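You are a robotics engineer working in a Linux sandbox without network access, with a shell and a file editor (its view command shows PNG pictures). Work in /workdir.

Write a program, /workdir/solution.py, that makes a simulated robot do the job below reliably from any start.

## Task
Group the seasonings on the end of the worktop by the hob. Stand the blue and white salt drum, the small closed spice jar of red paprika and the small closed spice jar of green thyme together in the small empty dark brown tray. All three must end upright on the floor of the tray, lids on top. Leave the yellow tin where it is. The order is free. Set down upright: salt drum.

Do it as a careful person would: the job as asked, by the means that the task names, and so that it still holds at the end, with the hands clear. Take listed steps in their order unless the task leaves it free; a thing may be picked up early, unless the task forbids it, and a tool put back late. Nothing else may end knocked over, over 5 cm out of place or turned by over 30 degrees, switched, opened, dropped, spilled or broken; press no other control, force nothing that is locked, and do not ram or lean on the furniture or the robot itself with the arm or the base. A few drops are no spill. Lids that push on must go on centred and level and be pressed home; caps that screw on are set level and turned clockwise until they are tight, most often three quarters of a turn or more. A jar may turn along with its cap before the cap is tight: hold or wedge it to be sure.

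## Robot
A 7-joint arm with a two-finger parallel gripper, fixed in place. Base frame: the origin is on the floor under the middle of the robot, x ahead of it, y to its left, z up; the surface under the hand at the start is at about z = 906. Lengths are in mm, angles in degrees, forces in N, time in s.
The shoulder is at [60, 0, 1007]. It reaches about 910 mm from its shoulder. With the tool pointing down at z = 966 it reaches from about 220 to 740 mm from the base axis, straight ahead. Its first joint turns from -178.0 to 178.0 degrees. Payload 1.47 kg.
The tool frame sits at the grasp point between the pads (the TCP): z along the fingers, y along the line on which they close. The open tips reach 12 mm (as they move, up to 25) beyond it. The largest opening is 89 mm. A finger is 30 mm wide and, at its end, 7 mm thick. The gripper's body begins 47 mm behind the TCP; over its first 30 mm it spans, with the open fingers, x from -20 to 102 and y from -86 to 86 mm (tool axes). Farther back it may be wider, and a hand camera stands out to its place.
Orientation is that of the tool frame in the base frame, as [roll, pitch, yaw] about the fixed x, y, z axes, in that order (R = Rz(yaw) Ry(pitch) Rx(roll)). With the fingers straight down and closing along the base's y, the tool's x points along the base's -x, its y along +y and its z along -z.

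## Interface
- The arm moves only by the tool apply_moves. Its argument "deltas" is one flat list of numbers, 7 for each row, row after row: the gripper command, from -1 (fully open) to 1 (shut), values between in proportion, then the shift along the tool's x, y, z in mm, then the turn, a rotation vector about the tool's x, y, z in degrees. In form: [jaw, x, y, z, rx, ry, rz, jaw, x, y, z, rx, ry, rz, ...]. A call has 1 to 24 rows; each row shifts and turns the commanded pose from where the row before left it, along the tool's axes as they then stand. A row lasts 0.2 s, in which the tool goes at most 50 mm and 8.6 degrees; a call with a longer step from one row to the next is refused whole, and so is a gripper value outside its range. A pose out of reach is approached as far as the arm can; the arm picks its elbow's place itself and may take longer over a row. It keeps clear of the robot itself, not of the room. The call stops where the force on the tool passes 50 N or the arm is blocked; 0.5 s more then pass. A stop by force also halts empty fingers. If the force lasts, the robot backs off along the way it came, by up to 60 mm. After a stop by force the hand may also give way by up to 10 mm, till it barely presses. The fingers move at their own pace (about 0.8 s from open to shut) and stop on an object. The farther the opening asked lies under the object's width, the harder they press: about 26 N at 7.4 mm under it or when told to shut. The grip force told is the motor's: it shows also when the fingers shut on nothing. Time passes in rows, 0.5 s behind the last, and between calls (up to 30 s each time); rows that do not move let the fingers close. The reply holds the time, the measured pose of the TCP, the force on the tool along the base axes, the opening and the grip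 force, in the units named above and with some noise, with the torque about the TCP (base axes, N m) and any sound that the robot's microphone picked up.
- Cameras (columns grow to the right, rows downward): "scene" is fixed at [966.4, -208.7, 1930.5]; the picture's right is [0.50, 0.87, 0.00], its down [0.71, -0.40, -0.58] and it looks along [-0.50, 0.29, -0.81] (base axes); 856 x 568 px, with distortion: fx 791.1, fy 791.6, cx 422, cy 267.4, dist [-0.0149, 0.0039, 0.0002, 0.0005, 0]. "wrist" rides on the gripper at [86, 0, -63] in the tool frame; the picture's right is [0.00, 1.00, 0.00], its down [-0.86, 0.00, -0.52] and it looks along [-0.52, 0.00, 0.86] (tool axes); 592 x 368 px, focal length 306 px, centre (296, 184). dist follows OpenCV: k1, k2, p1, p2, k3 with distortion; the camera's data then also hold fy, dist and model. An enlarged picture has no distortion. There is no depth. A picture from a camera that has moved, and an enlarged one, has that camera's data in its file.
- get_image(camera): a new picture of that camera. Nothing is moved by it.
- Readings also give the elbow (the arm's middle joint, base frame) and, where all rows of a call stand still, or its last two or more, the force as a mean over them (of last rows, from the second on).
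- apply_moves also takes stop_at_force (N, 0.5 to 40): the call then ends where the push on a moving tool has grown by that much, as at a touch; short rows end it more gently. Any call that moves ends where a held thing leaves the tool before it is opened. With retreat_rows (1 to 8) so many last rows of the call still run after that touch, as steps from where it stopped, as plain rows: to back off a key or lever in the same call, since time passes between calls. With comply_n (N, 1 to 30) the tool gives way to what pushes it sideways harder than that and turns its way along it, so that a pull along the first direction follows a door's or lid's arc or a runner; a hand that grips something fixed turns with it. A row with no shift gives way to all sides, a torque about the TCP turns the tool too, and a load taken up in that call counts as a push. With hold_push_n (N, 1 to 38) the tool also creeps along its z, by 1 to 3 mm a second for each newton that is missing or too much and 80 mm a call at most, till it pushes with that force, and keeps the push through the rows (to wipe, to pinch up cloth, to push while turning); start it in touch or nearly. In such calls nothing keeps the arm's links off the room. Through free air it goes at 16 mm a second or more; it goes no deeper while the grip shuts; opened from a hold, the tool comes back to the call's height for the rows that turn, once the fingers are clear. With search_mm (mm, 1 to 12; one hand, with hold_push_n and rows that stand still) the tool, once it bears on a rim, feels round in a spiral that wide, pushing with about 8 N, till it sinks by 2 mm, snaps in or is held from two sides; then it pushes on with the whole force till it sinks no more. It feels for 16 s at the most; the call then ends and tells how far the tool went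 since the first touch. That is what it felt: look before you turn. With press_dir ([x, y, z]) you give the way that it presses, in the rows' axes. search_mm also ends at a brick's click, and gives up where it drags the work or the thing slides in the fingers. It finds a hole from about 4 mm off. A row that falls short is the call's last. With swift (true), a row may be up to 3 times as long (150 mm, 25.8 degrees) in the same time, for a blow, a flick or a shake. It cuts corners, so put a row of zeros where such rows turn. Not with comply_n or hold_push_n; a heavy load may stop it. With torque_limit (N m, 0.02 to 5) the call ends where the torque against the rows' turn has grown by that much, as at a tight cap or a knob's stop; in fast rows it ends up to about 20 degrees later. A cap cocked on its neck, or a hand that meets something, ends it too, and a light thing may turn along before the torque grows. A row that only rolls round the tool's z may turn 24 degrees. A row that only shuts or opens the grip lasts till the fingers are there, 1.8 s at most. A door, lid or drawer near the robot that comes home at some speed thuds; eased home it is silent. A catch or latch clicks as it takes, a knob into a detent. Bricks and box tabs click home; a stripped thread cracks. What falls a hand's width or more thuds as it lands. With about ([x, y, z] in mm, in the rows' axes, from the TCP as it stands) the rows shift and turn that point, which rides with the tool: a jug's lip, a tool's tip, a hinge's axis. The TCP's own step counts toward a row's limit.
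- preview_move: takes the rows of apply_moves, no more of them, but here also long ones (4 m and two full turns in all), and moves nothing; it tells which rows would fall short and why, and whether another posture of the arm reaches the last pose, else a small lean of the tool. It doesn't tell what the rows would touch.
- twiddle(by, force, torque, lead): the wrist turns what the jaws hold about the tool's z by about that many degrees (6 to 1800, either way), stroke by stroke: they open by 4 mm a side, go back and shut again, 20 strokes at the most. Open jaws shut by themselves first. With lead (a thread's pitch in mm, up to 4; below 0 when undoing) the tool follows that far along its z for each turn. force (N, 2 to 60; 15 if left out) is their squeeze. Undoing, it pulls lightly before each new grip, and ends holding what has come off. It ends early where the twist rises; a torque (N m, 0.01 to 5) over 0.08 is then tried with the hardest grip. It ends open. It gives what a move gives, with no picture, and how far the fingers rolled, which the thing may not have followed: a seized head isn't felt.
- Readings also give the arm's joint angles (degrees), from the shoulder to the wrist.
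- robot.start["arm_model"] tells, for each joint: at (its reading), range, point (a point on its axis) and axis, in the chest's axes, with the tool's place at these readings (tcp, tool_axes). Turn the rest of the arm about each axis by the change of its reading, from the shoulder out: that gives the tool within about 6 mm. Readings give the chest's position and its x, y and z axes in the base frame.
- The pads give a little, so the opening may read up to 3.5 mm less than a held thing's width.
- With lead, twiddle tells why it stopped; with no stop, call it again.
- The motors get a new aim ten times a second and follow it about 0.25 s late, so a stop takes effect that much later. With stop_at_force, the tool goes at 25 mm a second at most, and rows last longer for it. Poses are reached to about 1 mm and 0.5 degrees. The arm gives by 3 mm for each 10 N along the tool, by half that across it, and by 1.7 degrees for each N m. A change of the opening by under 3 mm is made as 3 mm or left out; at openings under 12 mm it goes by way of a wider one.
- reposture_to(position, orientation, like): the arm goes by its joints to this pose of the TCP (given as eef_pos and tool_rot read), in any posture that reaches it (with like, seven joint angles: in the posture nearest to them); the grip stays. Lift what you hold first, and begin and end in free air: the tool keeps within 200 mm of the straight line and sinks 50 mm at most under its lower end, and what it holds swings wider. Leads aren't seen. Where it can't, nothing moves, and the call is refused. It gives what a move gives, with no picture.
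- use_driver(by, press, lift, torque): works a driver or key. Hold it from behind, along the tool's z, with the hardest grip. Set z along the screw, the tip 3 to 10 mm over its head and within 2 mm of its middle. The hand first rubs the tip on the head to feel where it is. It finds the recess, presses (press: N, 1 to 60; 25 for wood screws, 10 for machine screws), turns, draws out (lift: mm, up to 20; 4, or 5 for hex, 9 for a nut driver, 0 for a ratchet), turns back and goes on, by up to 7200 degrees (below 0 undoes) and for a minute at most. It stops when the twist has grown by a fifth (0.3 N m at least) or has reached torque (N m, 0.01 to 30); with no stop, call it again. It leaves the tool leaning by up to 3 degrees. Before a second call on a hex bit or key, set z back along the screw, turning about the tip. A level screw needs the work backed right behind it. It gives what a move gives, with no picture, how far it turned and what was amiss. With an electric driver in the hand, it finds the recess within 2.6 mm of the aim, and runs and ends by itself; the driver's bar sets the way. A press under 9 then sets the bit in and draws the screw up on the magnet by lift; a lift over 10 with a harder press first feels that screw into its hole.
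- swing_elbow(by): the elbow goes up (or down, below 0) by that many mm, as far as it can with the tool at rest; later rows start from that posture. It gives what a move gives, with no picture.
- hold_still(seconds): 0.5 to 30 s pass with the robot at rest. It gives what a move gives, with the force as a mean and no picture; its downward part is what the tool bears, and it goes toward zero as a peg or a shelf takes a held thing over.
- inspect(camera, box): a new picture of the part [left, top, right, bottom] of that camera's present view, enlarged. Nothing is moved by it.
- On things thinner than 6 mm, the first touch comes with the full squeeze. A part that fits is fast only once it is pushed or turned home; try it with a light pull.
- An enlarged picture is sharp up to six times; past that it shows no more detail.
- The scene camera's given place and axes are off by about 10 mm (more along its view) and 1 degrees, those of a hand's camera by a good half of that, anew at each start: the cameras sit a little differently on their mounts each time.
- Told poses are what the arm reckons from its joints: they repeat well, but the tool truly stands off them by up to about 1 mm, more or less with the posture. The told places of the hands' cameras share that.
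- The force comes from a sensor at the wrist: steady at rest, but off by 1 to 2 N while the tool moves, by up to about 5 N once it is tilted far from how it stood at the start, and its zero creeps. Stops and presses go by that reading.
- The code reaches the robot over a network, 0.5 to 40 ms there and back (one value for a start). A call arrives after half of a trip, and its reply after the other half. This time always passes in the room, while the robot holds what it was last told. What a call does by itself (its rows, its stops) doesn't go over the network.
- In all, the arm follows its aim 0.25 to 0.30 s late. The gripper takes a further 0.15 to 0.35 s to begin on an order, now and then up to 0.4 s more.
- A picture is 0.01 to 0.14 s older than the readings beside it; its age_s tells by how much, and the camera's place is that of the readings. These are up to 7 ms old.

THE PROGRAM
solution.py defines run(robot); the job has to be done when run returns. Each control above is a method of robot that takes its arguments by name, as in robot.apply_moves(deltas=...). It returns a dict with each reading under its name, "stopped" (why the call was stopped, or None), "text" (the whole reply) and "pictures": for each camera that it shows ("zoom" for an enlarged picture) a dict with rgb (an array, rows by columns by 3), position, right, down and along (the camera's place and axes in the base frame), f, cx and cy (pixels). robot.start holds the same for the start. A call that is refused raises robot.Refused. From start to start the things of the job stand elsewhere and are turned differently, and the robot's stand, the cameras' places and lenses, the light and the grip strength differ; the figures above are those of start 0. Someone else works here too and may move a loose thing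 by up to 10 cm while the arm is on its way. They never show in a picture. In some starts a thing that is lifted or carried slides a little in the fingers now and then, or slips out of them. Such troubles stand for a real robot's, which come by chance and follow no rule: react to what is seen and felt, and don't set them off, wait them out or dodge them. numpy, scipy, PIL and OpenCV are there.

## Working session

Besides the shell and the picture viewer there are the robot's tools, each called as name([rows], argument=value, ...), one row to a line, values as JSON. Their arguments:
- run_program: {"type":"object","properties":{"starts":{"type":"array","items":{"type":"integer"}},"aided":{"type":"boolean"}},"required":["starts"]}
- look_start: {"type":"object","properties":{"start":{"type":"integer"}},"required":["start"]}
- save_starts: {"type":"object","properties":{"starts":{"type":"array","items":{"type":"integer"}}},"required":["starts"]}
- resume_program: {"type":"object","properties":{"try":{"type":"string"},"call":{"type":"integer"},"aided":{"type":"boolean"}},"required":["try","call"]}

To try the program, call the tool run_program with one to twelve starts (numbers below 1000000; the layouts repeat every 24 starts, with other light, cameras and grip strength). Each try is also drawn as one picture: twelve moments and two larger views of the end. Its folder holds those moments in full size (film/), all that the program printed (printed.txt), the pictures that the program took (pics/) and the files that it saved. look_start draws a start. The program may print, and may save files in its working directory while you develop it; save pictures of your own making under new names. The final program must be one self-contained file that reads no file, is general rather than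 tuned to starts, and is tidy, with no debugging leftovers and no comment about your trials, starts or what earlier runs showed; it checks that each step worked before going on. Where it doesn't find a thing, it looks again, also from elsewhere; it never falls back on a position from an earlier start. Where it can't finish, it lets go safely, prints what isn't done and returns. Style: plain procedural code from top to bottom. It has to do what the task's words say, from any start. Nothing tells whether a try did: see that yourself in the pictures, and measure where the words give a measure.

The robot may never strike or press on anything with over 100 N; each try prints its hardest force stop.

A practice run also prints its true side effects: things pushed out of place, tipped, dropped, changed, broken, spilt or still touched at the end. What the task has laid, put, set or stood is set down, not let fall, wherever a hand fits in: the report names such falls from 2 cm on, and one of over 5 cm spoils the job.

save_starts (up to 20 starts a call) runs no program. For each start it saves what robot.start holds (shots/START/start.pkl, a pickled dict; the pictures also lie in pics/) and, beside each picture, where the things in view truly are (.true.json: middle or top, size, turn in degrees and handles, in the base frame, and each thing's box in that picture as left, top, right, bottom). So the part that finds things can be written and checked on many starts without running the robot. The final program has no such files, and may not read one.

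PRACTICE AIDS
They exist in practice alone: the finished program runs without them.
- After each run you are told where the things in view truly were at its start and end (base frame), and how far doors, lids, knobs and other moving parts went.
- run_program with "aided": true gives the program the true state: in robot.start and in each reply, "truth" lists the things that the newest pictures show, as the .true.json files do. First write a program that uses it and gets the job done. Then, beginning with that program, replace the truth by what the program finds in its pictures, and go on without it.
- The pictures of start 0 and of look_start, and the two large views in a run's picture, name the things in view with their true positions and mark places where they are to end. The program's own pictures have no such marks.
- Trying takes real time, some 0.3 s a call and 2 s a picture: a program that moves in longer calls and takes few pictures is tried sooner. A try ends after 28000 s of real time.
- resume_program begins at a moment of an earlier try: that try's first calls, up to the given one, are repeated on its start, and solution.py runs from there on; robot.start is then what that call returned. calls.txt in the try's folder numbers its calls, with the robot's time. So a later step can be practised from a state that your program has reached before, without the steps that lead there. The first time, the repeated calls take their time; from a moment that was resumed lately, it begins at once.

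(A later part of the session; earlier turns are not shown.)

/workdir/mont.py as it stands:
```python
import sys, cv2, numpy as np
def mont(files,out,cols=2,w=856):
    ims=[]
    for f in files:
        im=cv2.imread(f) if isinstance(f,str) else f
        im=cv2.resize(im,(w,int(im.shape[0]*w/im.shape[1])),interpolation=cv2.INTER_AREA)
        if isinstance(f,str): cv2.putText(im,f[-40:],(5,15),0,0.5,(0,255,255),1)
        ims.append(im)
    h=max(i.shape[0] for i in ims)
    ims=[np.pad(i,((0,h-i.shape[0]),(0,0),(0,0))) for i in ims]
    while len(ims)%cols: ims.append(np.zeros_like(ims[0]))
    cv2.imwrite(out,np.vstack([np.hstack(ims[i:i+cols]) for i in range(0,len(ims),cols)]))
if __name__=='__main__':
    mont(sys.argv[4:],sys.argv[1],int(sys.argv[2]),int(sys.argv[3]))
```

View /workdir/tmp/a.png

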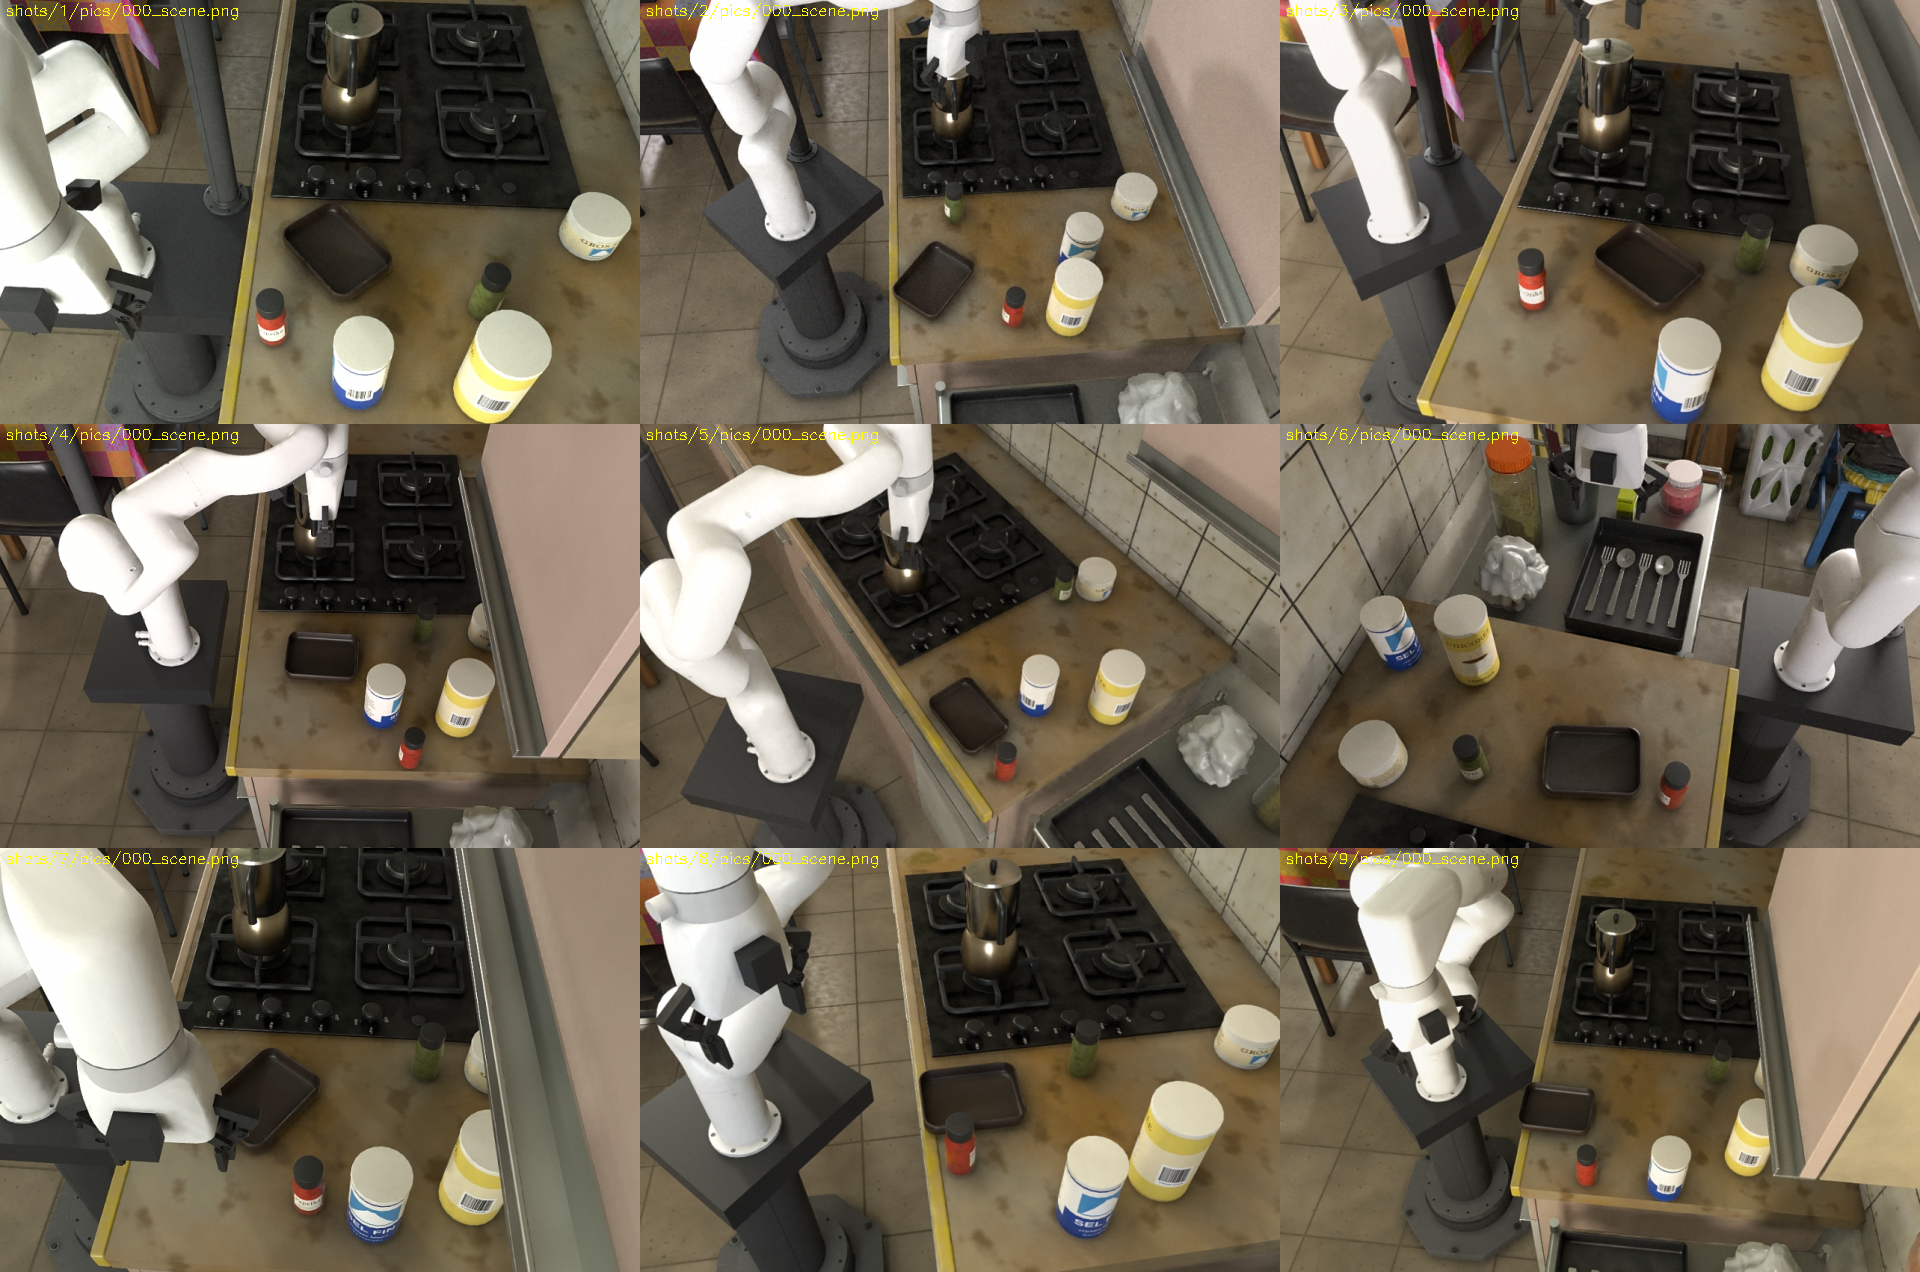

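View /workdir/tmp/b.png

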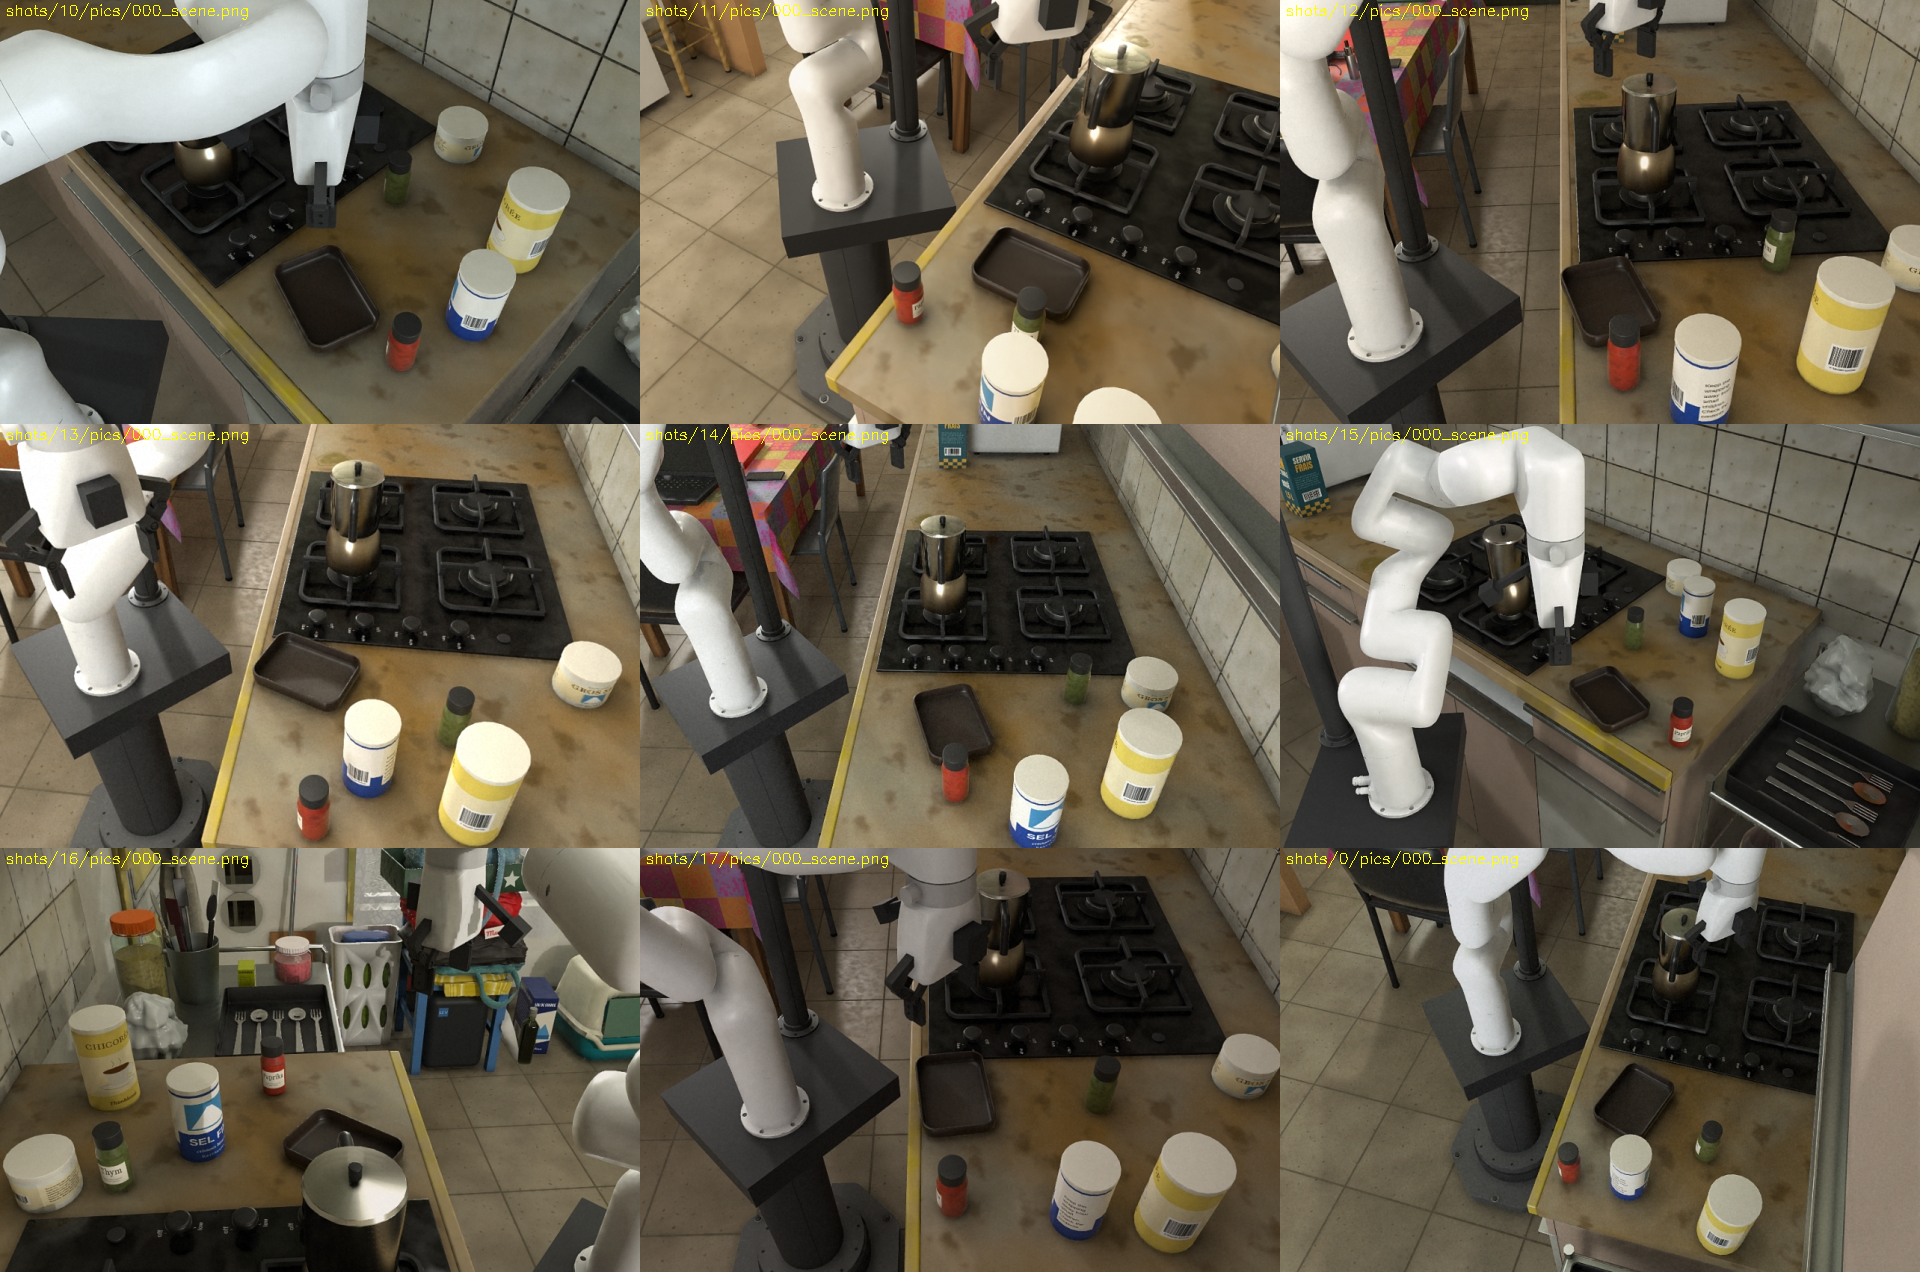

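```bash
cd /workdir; python3 mont.py tmp/a.png 4 480 shots/{0,1,2,3,4,5,6,7,8,9,10,11,12,13,14,15,16,17}/pics/000_wrist.png
cat > summ2.py <<'E'
import pickle, json, glob, numpy as np
ss=sorted(int(p.split('/')[1]) for p in glob.glob('shots/*'))
names=set()
for s in ss:
    T={}
    for c in('scene','wrist'):
        for t in json.load(open(f'shots/{s}/pics/000_{c}.true.json'))['things']:
            if 'centre' in t: T[t['name']]=t
    names|=set(T)
    print(s,{n[:12]:t['centre'][:2] for n,t in T.items() if 'knob' in n or 'spark' in n or 'cutlery' in n or 'boiler' in n})
print(names)
E
python3 summ2.py; cat shots/{1,3,6,16}/pics/000_{scene,wrist}.json
```

```text
0 {'moka pot boi': [279.0, 364.0], 'back right r': [460.0, 339.0], 'front left r': [403.0, 283.0], 'back left ri': [516.0, 396.0], 'front right ': [346.0, 226.0], 'hob spark bu': [571.0, 450.0]}
1 {}
2 {'moka pot boi': [279.0, 364.0], 'front left r': [403.0, 283.0], 'front right ': [346.0, 226.0], 'back right r': [460.0, 339.0], 'back left ri': [516.0, 396.0], 'hob spark bu': [571.0, 450.0]}
3 {'moka pot boi': [279.0, 364.0], 'front left r': [403.0, 283.0], 'front right ': [346.0, 226.0], 'back right r': [460.0, 339.0], 'back left ri': [516.0, 396.0], 'hob spark bu': [571.0, 450.0]}
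4 {'front left r': [435.0, 15.0], 'front right ': [355.0, 15.0], 'moka pot boi': [405.0, 160.0], 'back right r': [515.0, 15.0], 'back left ri': [595.0, 15.0], 'hob spark bu': [672.0, 15.0]}
5 {'front right ': [311.0, 262.0], 'moka pot boi': [244.0, 400.0], 'front left r': [368.0, 318.0], 'back right r': [424.0, 375.0], 'back left ri': [481.0, 431.0], 'hob spark bu': [535.0, 486.0]}
6 {'black cutler': [0.0, -375.0]}
7 {'black cutler': [600.0, 475.0], 'front right ': [-15.0, 355.0], 'front left r': [-15.0, 435.0]}
8 {'front right ': [346.0, 297.0]}
9 {}
10 {'front right ': [311.0, 262.0], 'front left r': [368.0, 318.0], 'back right r': [424.0, 375.0], 'back left ri': [481.0, 431.0], 'moka pot boi': [244.0, 400.0], 'hob spark bu': [535.0, 486.0]}
11 {'front right ': [346.0, 297.0], 'front left r': [403.0, 354.0], 'moka pot boi': [279.0, 435.0], 'back right r': [460.0, 410.0], 'back left ri': [516.0, 467.0], 'hob spark bu': [571.0, 521.0]}
12 {'moka pot boi': [279.0, 435.0], 'front right ': [346.0, 297.0], 'front left r': [403.0, 354.0], 'back right r': [460.0, 410.0], 'back left ri': [516.0, 467.0], 'hob spark bu': [571.0, 521.0]}
13 {'front right ': [346.0, 297.0]}
14 {'moka pot boi': [315.0, 400.0], 'front right ': [382.0, 262.0], 'front left r': [438.0, 318.0], 'back right r': [495.0, 375.0]}
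15 {'front right ': [346.0, 226.0]}
16 {'front right ': [311.0, 262.0], 'front left r': [368.0, 318.0], 'back right r': [424.0, 375.0], 'moka pot boi': [244.0, 400.0]}
17 {'front right ': [311.0, 262.0], 'front left r': [368.0, 318.0], 'back right r': [424.0, 375.0], 'moka pot boi': [244.0, 400.0], 'back left ri': [481.0, 431.0], 'hob spark bu': [535.0, 486.0]}
{'moka pot lid', 'moka pot boiler', 'condiment tray', 'moka pot top', 'white coarse salt tub', 'blue salt drum', 'back left ring knob', 'black cutlery tray', 'hob spark button', 'candle drawer', 'knotted bread bag', 'back right ring knob', 'paprika spice jar', 'thyme spice jar', 'front left ring knob', 'tall pasta jar', 'plum spatula', 'yellow chicory tin', 'front right ring knob', 'lid', 'table spoon', 'table fork'}
{"position": [626.3, 384.8, 1654.1], "right": [-0.0497, 0.9988, 0.0], "down": [0.7902, 0.0393, -0.6116], "along": [-0.6108, -0.0304, -0.7912], "f": 791.1, "cx": 422.0, "cy": 267.4, "fy": 791.6, "dist": [-0.0149, 0.0039, 0.0002, 0.0005, 0], "model": "radial", "age_s": 0.133}{"position": [278.7, 140.5, 1192.8], "right": [0.001, 1.0, -0.0009], "down": [0.8546, -0.0005, 0.5195], "along": [0.5195, -0.0013, -0.8546], "f": 305.5, "cx": 296.0, "cy": 184.0, "age_s": 0.122}{"position": [963.7, -153.6, 1548.6], "right": [0.5787, 0.8155, 0.0], "down": [0.5405, -0.3836, -0.7488], "along": [-0.6107, 0.4334, -0.6628], "f": 750.0, "cx": 422.0, "cy": 267.4, "fy": 750.4, "dist": [-0.0149, 0.0039, 0.0002, 0.0005, 0], "model": "radial", "age_s": 0.094}{"position": [240.8, 326.6, 1256.3], "right": [-0.0009, 1.0, 0.0001], "down": [0.8557, 0.0008, 0.5174], "along": [0.5174, 0.0006, -0.8557], "f": 305.5, "cx": 296.0, "cy": 184.0, "age_s": 0.102}{"position": [783.1, -265.6, 1727.2], "right": [-0.2489, 0.9685, 0.0], "down": [0.7821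, 0.201, -0.5899], "along": [-0.5713, -0.1468, -0.8075], "f": 740.5, "cx": 422.0, "cy": 267.4, "fy": 740.9, "dist": [-0.0149, 0.0039, 0.0002, 0.0005, 0], "model": "radial", "age_s": 0.117}{"position": [36.5, -411.2, 1212.2], "right": [-0.0019, 1.0, -0.0007], "down": [0.8561, 0.002, 0.5168], "along": [0.5168, 0.0005, -0.8561], "f": 305.5, "cx": 296.0, "cy": 184.0, "age_s": 0.113}{"position": [42.7, 687.0, 1466.1], "right": [-0.7633, -0.6461, 0.0], "down": [-0.3425, 0.4047, -0.8479], "along": [0.5478, -0.6472, -0.5302], "f": 791.1, "cx": 422.0, "cy": 267.4, "fy": 791.6, "dist": [-0.0149, 0.0039, 0.0002, 0.0005, 0], "model": "radial", "age_s": 0.104}{"position": [304.9, 20.6, 1200.7], "right": [0.0012, 1.0, 0.0007], "down": [0.8553, -0.0014, 0.5181], "along": [0.5181, -0.0, -0.8553], "f": 305.5, "cx": 296.0, "cy": 184.0, "age_s": 0.075}
```

View /workdir/tmp/a.png

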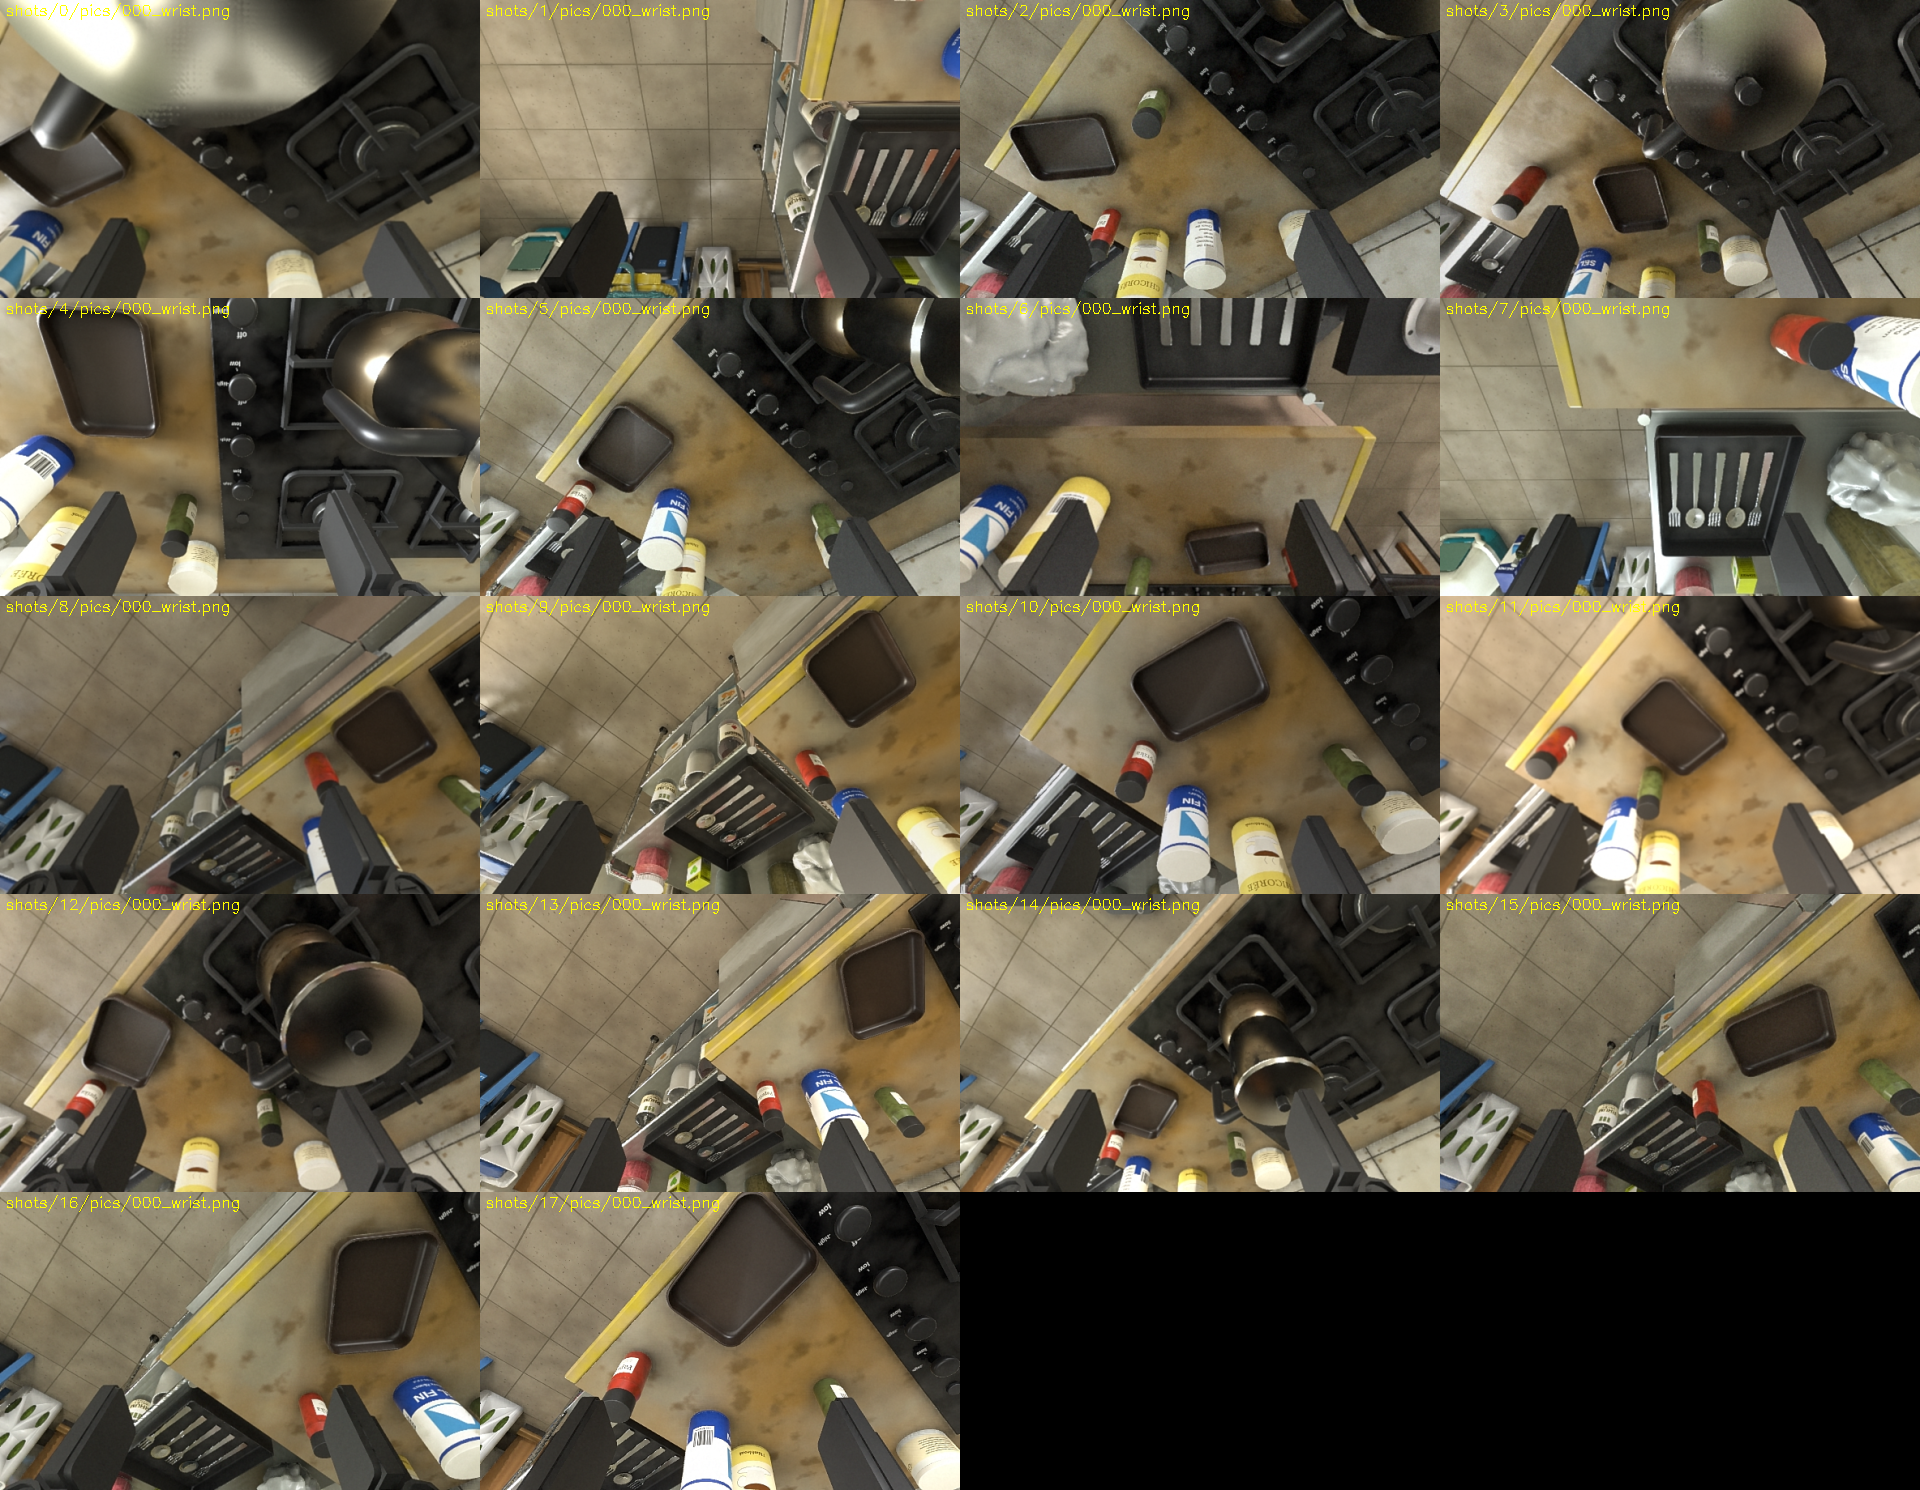

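```bash
cd /workdir; cat > kit.py <<'E'
import pickle, json, glob, numpy as np
def truth(s):
    T={}
    for c in('scene','wrist'):
        for t in json.load(open(f'shots/{s}/pics/000_{c}.true.json'))['things']:
            if 'centre' in t: T[t['name']]=t
    return T
YAW={0:45,1:90,2:45,3:45,4:0,5:45,6:-90,7:90,8:45,9:45,10:45,11:45,12:45,13:45,14:45,15:45,16:45,17:45}
KN={1:(-15,355),9:(346,297)}
def R2(a):
    a=np.radians(a); return np.array([[np.cos(a),-np.sin(a)],[np.sin(a),np.cos(a)]])
def frame(s):
    # base = R k + t
    T=truth(s); R=R2(YAW[s])
    if 'front right ring knob' in T: t=np.array(T['front right ring knob']['centre'][:2])-R@[355,15]
    elif s==6: t=np.array([0,-375])-R@[475,-600]
    else: t=np.array(KN[s])-R@[355,15]
    return R,t
def start(s): return pickle.load(open(f'shots/{s}/start.pkl','rb'))
if __name__=='__main__':
  for s in YAW:
    R,t=frame(s); T=truth(s); d=start(s)
    k=lambda p: np.round(R.T@(np.array(p[:2])-t)).astype(int).tolist()
    print(s,'robot',k([0,0]),'hand',k(d['eef_pos']),'cam',k(d['scene']['position']),{n[:5]:k(x['centre']) for n,x in T.items() if any(w in n for w in('drum','spice','condim','chic','tub'))}, (T['condiment tray']['yaw']-YAW[s])%180 if 'condiment tray' in T else None)
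E
python3 kit.py
```

```text
Traceback (most recent call last):
  File "/workdir/kit.py", line 24, in <module>
    print(s,'robot',k([0,0]),'hand',k(d['eef_pos']),'cam',k(d['scene']['position']),{n[:5]:k(x['centre']) for n,x in T.items() if any(w in n for w in('drum','spice','condim','chic','tub'))}, (T['condiment tray']['yaw']-YAW[s])%180 if 'condiment tray' in T else None)
                                                            ~^^^^^^^^^
KeyError: 'scene'
```

View /workdir/shots/4/pics/000_scene.png

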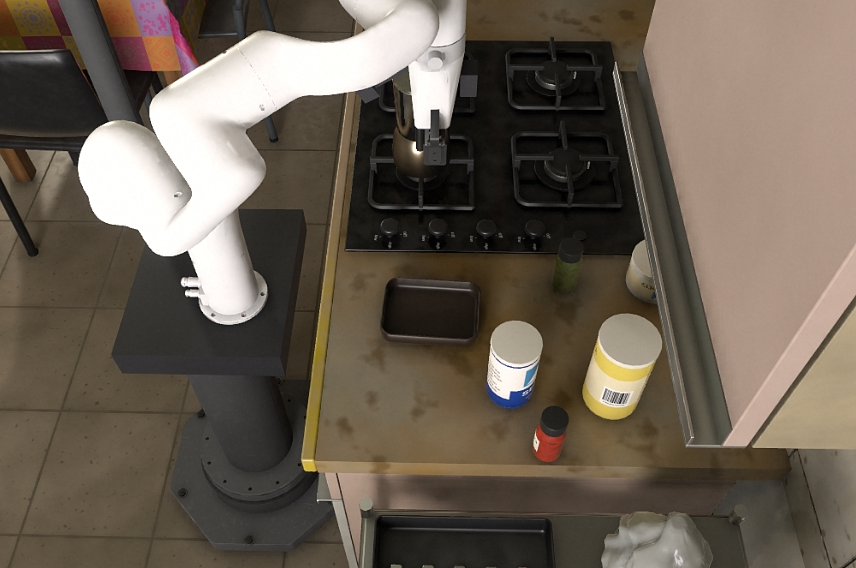

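View /workdir/shots/5/pics/000_scene.png

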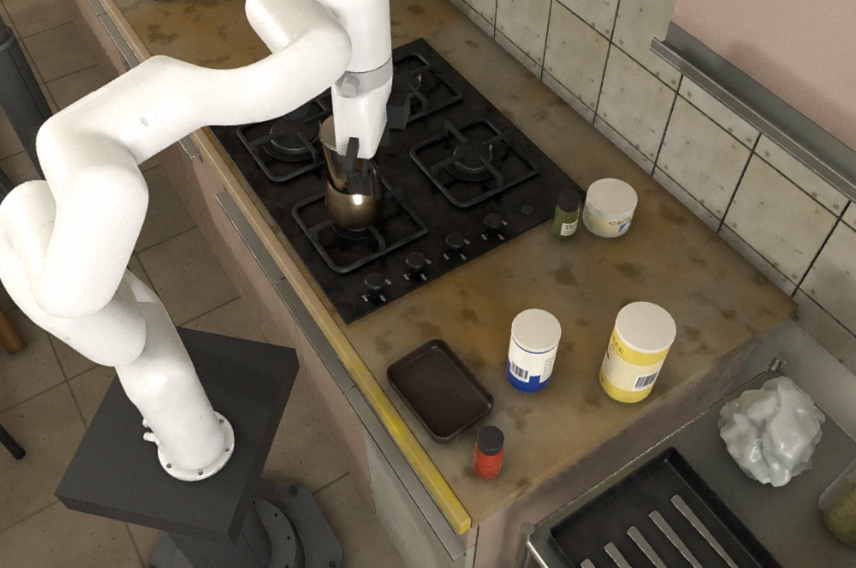

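View /workdir/shots/2/pics/000_scene.png

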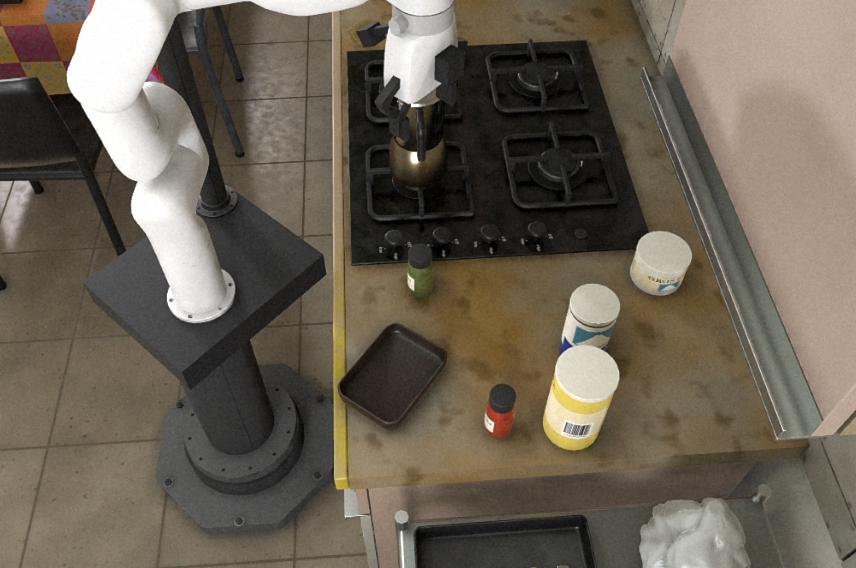

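```bash
cd /workdir; sed -i "s/d\['scene'\]/d['pictures']['scene']/" kit.py; python3 kit.py
cat > tri.py <<'E'
from kit import *
def ray(s,u,v):
    c=start(s)['pictures']['scene']; R,t=frame(s)
    d=c['along']+c['right']*(u-c['cx'])/c['f']+c['down']*(v-c['cy'])/c['f']
    p=c['position'].copy(); p[:2]=R.T@(p[:2]-t); d[:2]=R.T@d[:2]
    return p,d/np.linalg.norm(d)
def tri(L):
    A=np.zeros((3,3));b=np.zeros(3)
    for l in L:
        p,d=ray(*l); M=np.eye(3)-np.outer(d,d); A+=M;b+=M@p
    return np.linalg.solve(A,b).round()
def pl(s,u,v,z=900):
    p,d=ray(s,u,v); return (p+d*(z-p[2])/d[2]).round()
print('rail near',tri([(4,688,445),(2,781,436)]))
print('rail far',tri([(4,612,70),(2,642,72),(5,651,46)]))
print('door bottom near',tri([(4,725,445),(2,815,434)]))
print('corner front',pl(4,302,462),pl(2,335,482),pl(5,455,525))
print('corner back',pl(5,797,300),pl(2,808,440))
print('hob',pl(4,345,250),pl(2,351,264),pl(5,346,322),pl(5,425,38),pl(2,587,41))
E
python3 tri.py
```

```text
0 robot [-49, 100] hand [485, 102] cam [486, -731] {'blue ': [417, -300], 'papri': [309, -311], 'thyme': [540, -203], 'condi': [387, -137], 'white': [781, -76]} 161.0
1 robot [0, 0] hand [141, -366] cam [385, -626] {'blue ': [426, -327], 'papri': [309, -261], 'thyme': [602, -207], 'condi': [391, -126]} 41.0
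2 robot [-49, 100] hand [403, 1] cam [337, -826] {'blue ': [630, -209], 'papri': [486, -328], 'thyme': [392, -75], 'condi': [340, -239], 'yello': [590, -332]} 141.0
3 robot [-49, 100] hand [413, 98] cam [523, -690] {'blue ': [578, -329], 'papri': [361, -210], 'thyme': [675, -80], 'condi': [519, -122]} 55.0
4 robot [0, 0] hand [430, 6] cam [442, -852] {'blue ': [543, -271], 'papri': [590, -367], 'thyme': [638, -80], 'condi': [426, -147], 'white': [780, -75], 'yello': [688, -280]} 87.0
5 robot [-50, 50] hand [358, 1] cam [6, -682] {'blue ': [472, -250], 'papri': [330, -340], 'thyme': [694, -59], 'condi': [337, -206]} 3.0
6 robot [100, -600] hand [511, -476] cam [366, 183] {'blue ': [838, -270], 'papri': [330, -134], 'thyme': [628, -99], 'yello': [700, -280], 'condi': [457, -155]} 102.0
7 robot [0, 0] hand [394, -361] cam [534, -631] {'blue ': [600, -317], 'papri': [516, -301], 'thyme': [676, -80], 'condi': [440, -153], 'yello': [726, -280]} 145.0
8 robot [-100, 50] hand [89, -209] cam [221, -653] {'blue ': [441, -322], 'papri': [296, -225], 'thyme': [508, -80], 'condi': [329, -120]} 90.0
9 robot [-100, 50] hand [103, -286] cam [413, -844] {'blue ': [496, -305], 'papri': [345, -305], 'thyme': [604, -30], 'condi': [267, -160]} 88.0
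10 robot [-50, 50] hand [379, -147] cam [78, -468] {'blue ': [514, -308], 'papri': [398, -280], 'thyme': [607, -80], 'condi': [385, -146], 'yello': [658, -281]} 163.0
11 robot [-100, 50] hand [352, -52] cam [572, -616] {'blue ': [474, -317], 'papri': [296, -259], 'thyme': [450, -216], 'condi': [410, -118], 'yello': [590, -344]} 89.0
12 robot [-100, 50] hand [360, 101] cam [282, -730] {'blue ': [414, -296], 'papri': [330, -245], 'thyme': [583, -40], 'condi': [320, -113]} 15.0
13 robot [-100, 50] hand [155, -248] cam [423, -722] {'blue ': [454, -273], 'papri': [390, -356], 'thyme': [572, -195], 'condi': [351, -100]} 69.0
14 robot [-100, 100] hand [286, 162] cam [455, -722] {'blue ': [552, -338], 'papri': [441, -280], 'thyme': [651, -80]} None
15 robot [-49, 100] hand [157, -233] cam [-343, -703] {'blue ': [646, -193], 'papri': [337, -357], 'thyme': [509, -125], 'condi': [331, -197]} 162.0
16 robot [-50, 50] hand [240, -213] cam [466, 505] {'blue ': [585, -148], 'papri': [479, -280], 'thyme': [689, -80], 'condi': [382, -114]} 51.0
17 robot [-50, 50] hand [304, -116] cam [297, -681] {'blue ': [474, -307], 'papri': [312, -286], 'thyme': [540, -122], 'condi': [320, -100], 'yello': [590, -322]} 6.0
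rail near [ 647. -577. 1340.]
rail far [ 620. -185. 1396.]
door bottom near [ 679. -574. 1333.]
corner front [ 265. -421.  900.] [ 252. -401.  900.] [ 238. -393.  900.]
corner back [ 919. -376.  900.] [ 916. -391.  900.]
hob [292. -51. 900.] [282. -29. 900.] [268. -25. 900.] [762. 531. 900.] [789. 520. 900.]
```

```bash
cd /workdir; python3 -c "
import cv2,numpy as np
from mont import mont
L=[]
for s,b in[(8,(0,0,330,330)),(17,(260,0,560,300)),(1,(0,150,330,480)),(7,(60,130,390,460)),(15,(250,20,550,320)),(16,(480,0,760,280))]:
    im=cv2.imread(f'shots/{s}/pics/000_scene.png')[b[1]:b[3],b[0]:b[2]]
    im=(255*(im/255.)**0.7).astype(np.uint8)
    L.append(cv2.resize(im,(600,600),interpolation=cv2.INTER_CUBIC))
mont(L,'tmp/a.png',3,600)"
```

```text
(no output)
```

View /workdir/tmp/a.png

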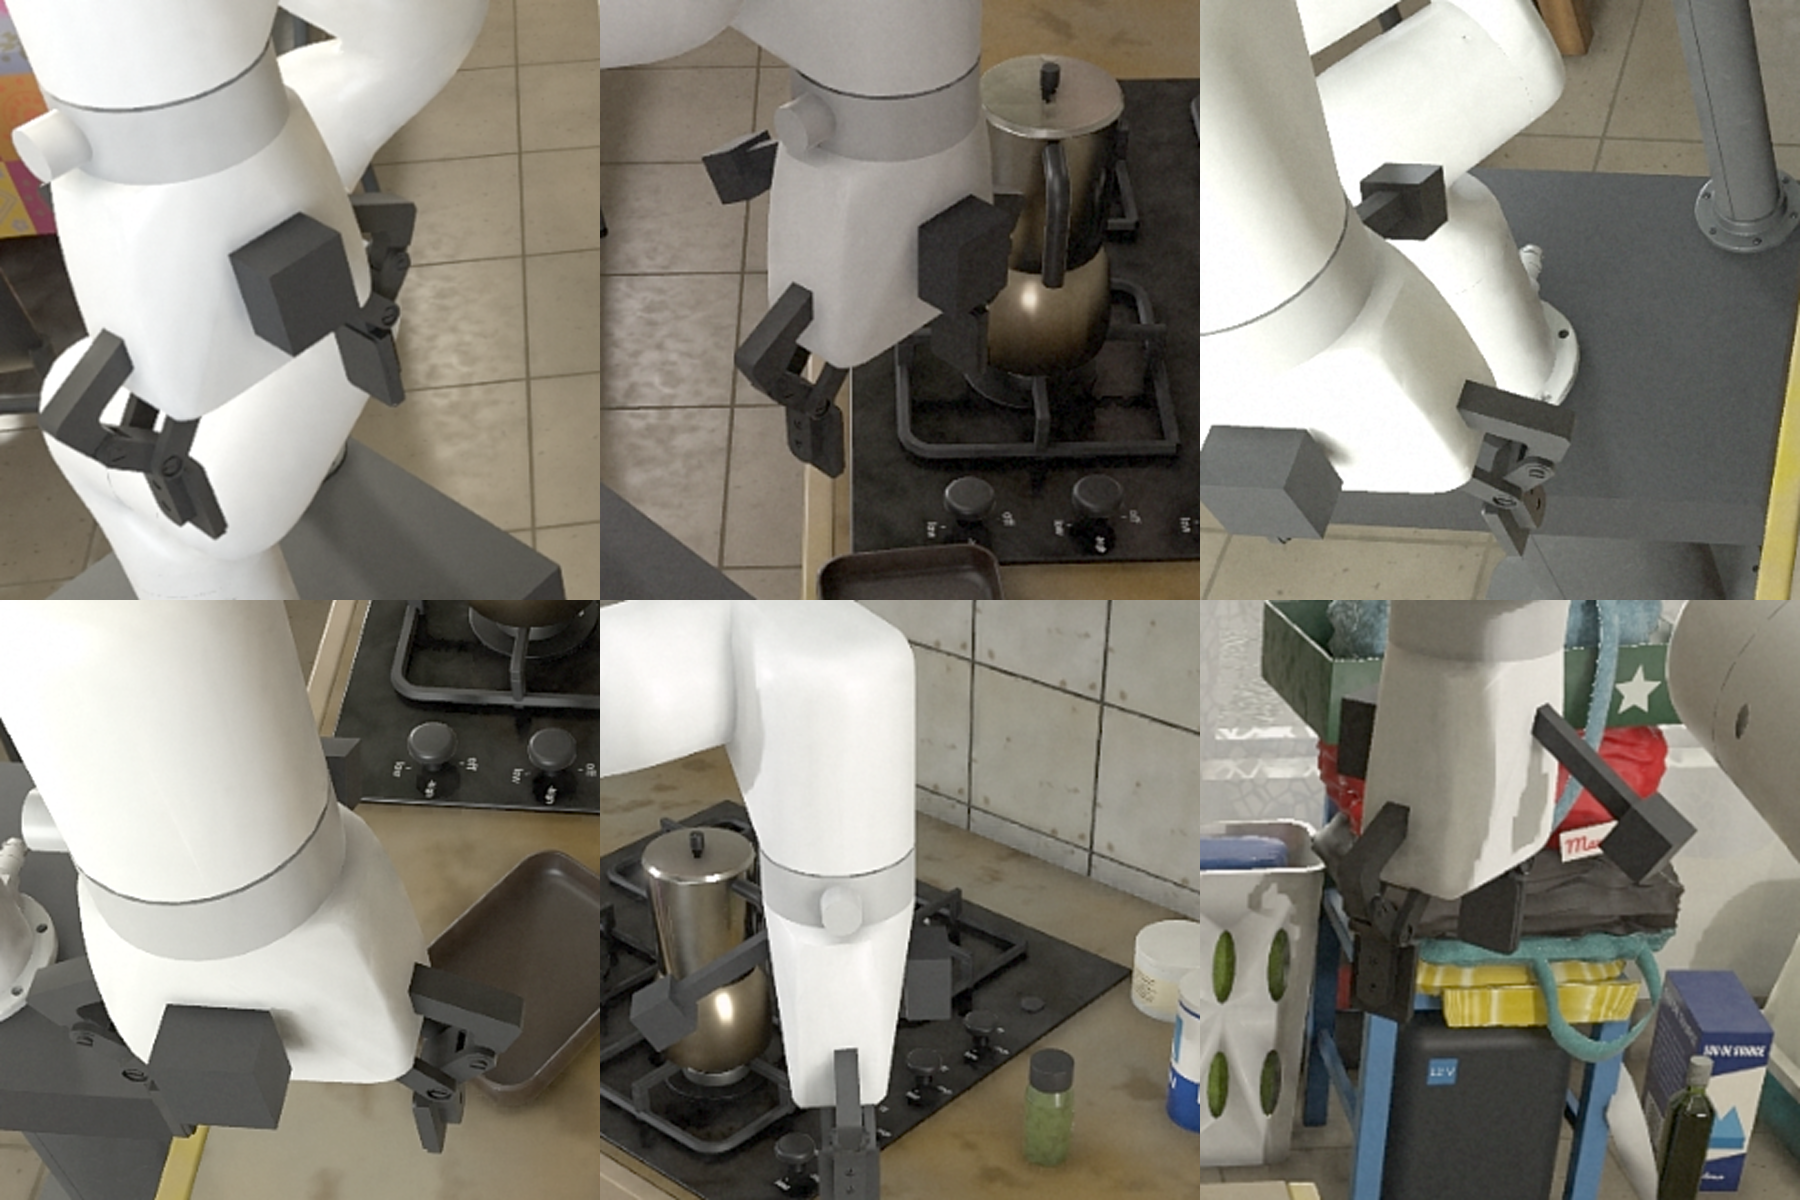

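```bash
cd /workdir; cat > rect.py <<'E'
from kit import *
import cv2
from mont import mont
def proj(c,P):
    d=P-c['position']; z=d@c['along']; x=d@c['right']/z; y=d@c['down']/z
    if 'dist' in c:
        k1,k2,p1,p2,k3=c['dist']; r=x*x+y*y; g=1+k1*r+k2*r*r
        x,y=x*g+2*p1*x*y+p2*(r+2*x*x),y*g+p1*(r+2*y*y)+2*p2*x*y
    return c['cx']+c['f']*x,c['cy']+c.get('fy',c['f'])*y
L=[]
for s in YAW:
    R,t=frame(s); c=start(s)['pictures']['scene']
    U,V=np.meshgrid(np.arange(0,1000,2.5),np.arange(700,-600,-2.5))
    P=np.dstack([np.dstack([U,V])@R.T+t,np.full(U.shape,900)])
    x,y=proj(c,P)
    im=cv2.remap(c['rgb'][...,::-1].copy(),x.astype('f4'),y.astype('f4'),1)
    cv2.putText(im,str(s),(5,20),0,.7,(0,255,255),2)
    cv2.rectangle(im,(100,440),(360,0),(255,0,255),1)
    L.append(im)
mont(L,'tmp/a.png',6,320)
E
python3 rect.py
```

```text
(no output)
```

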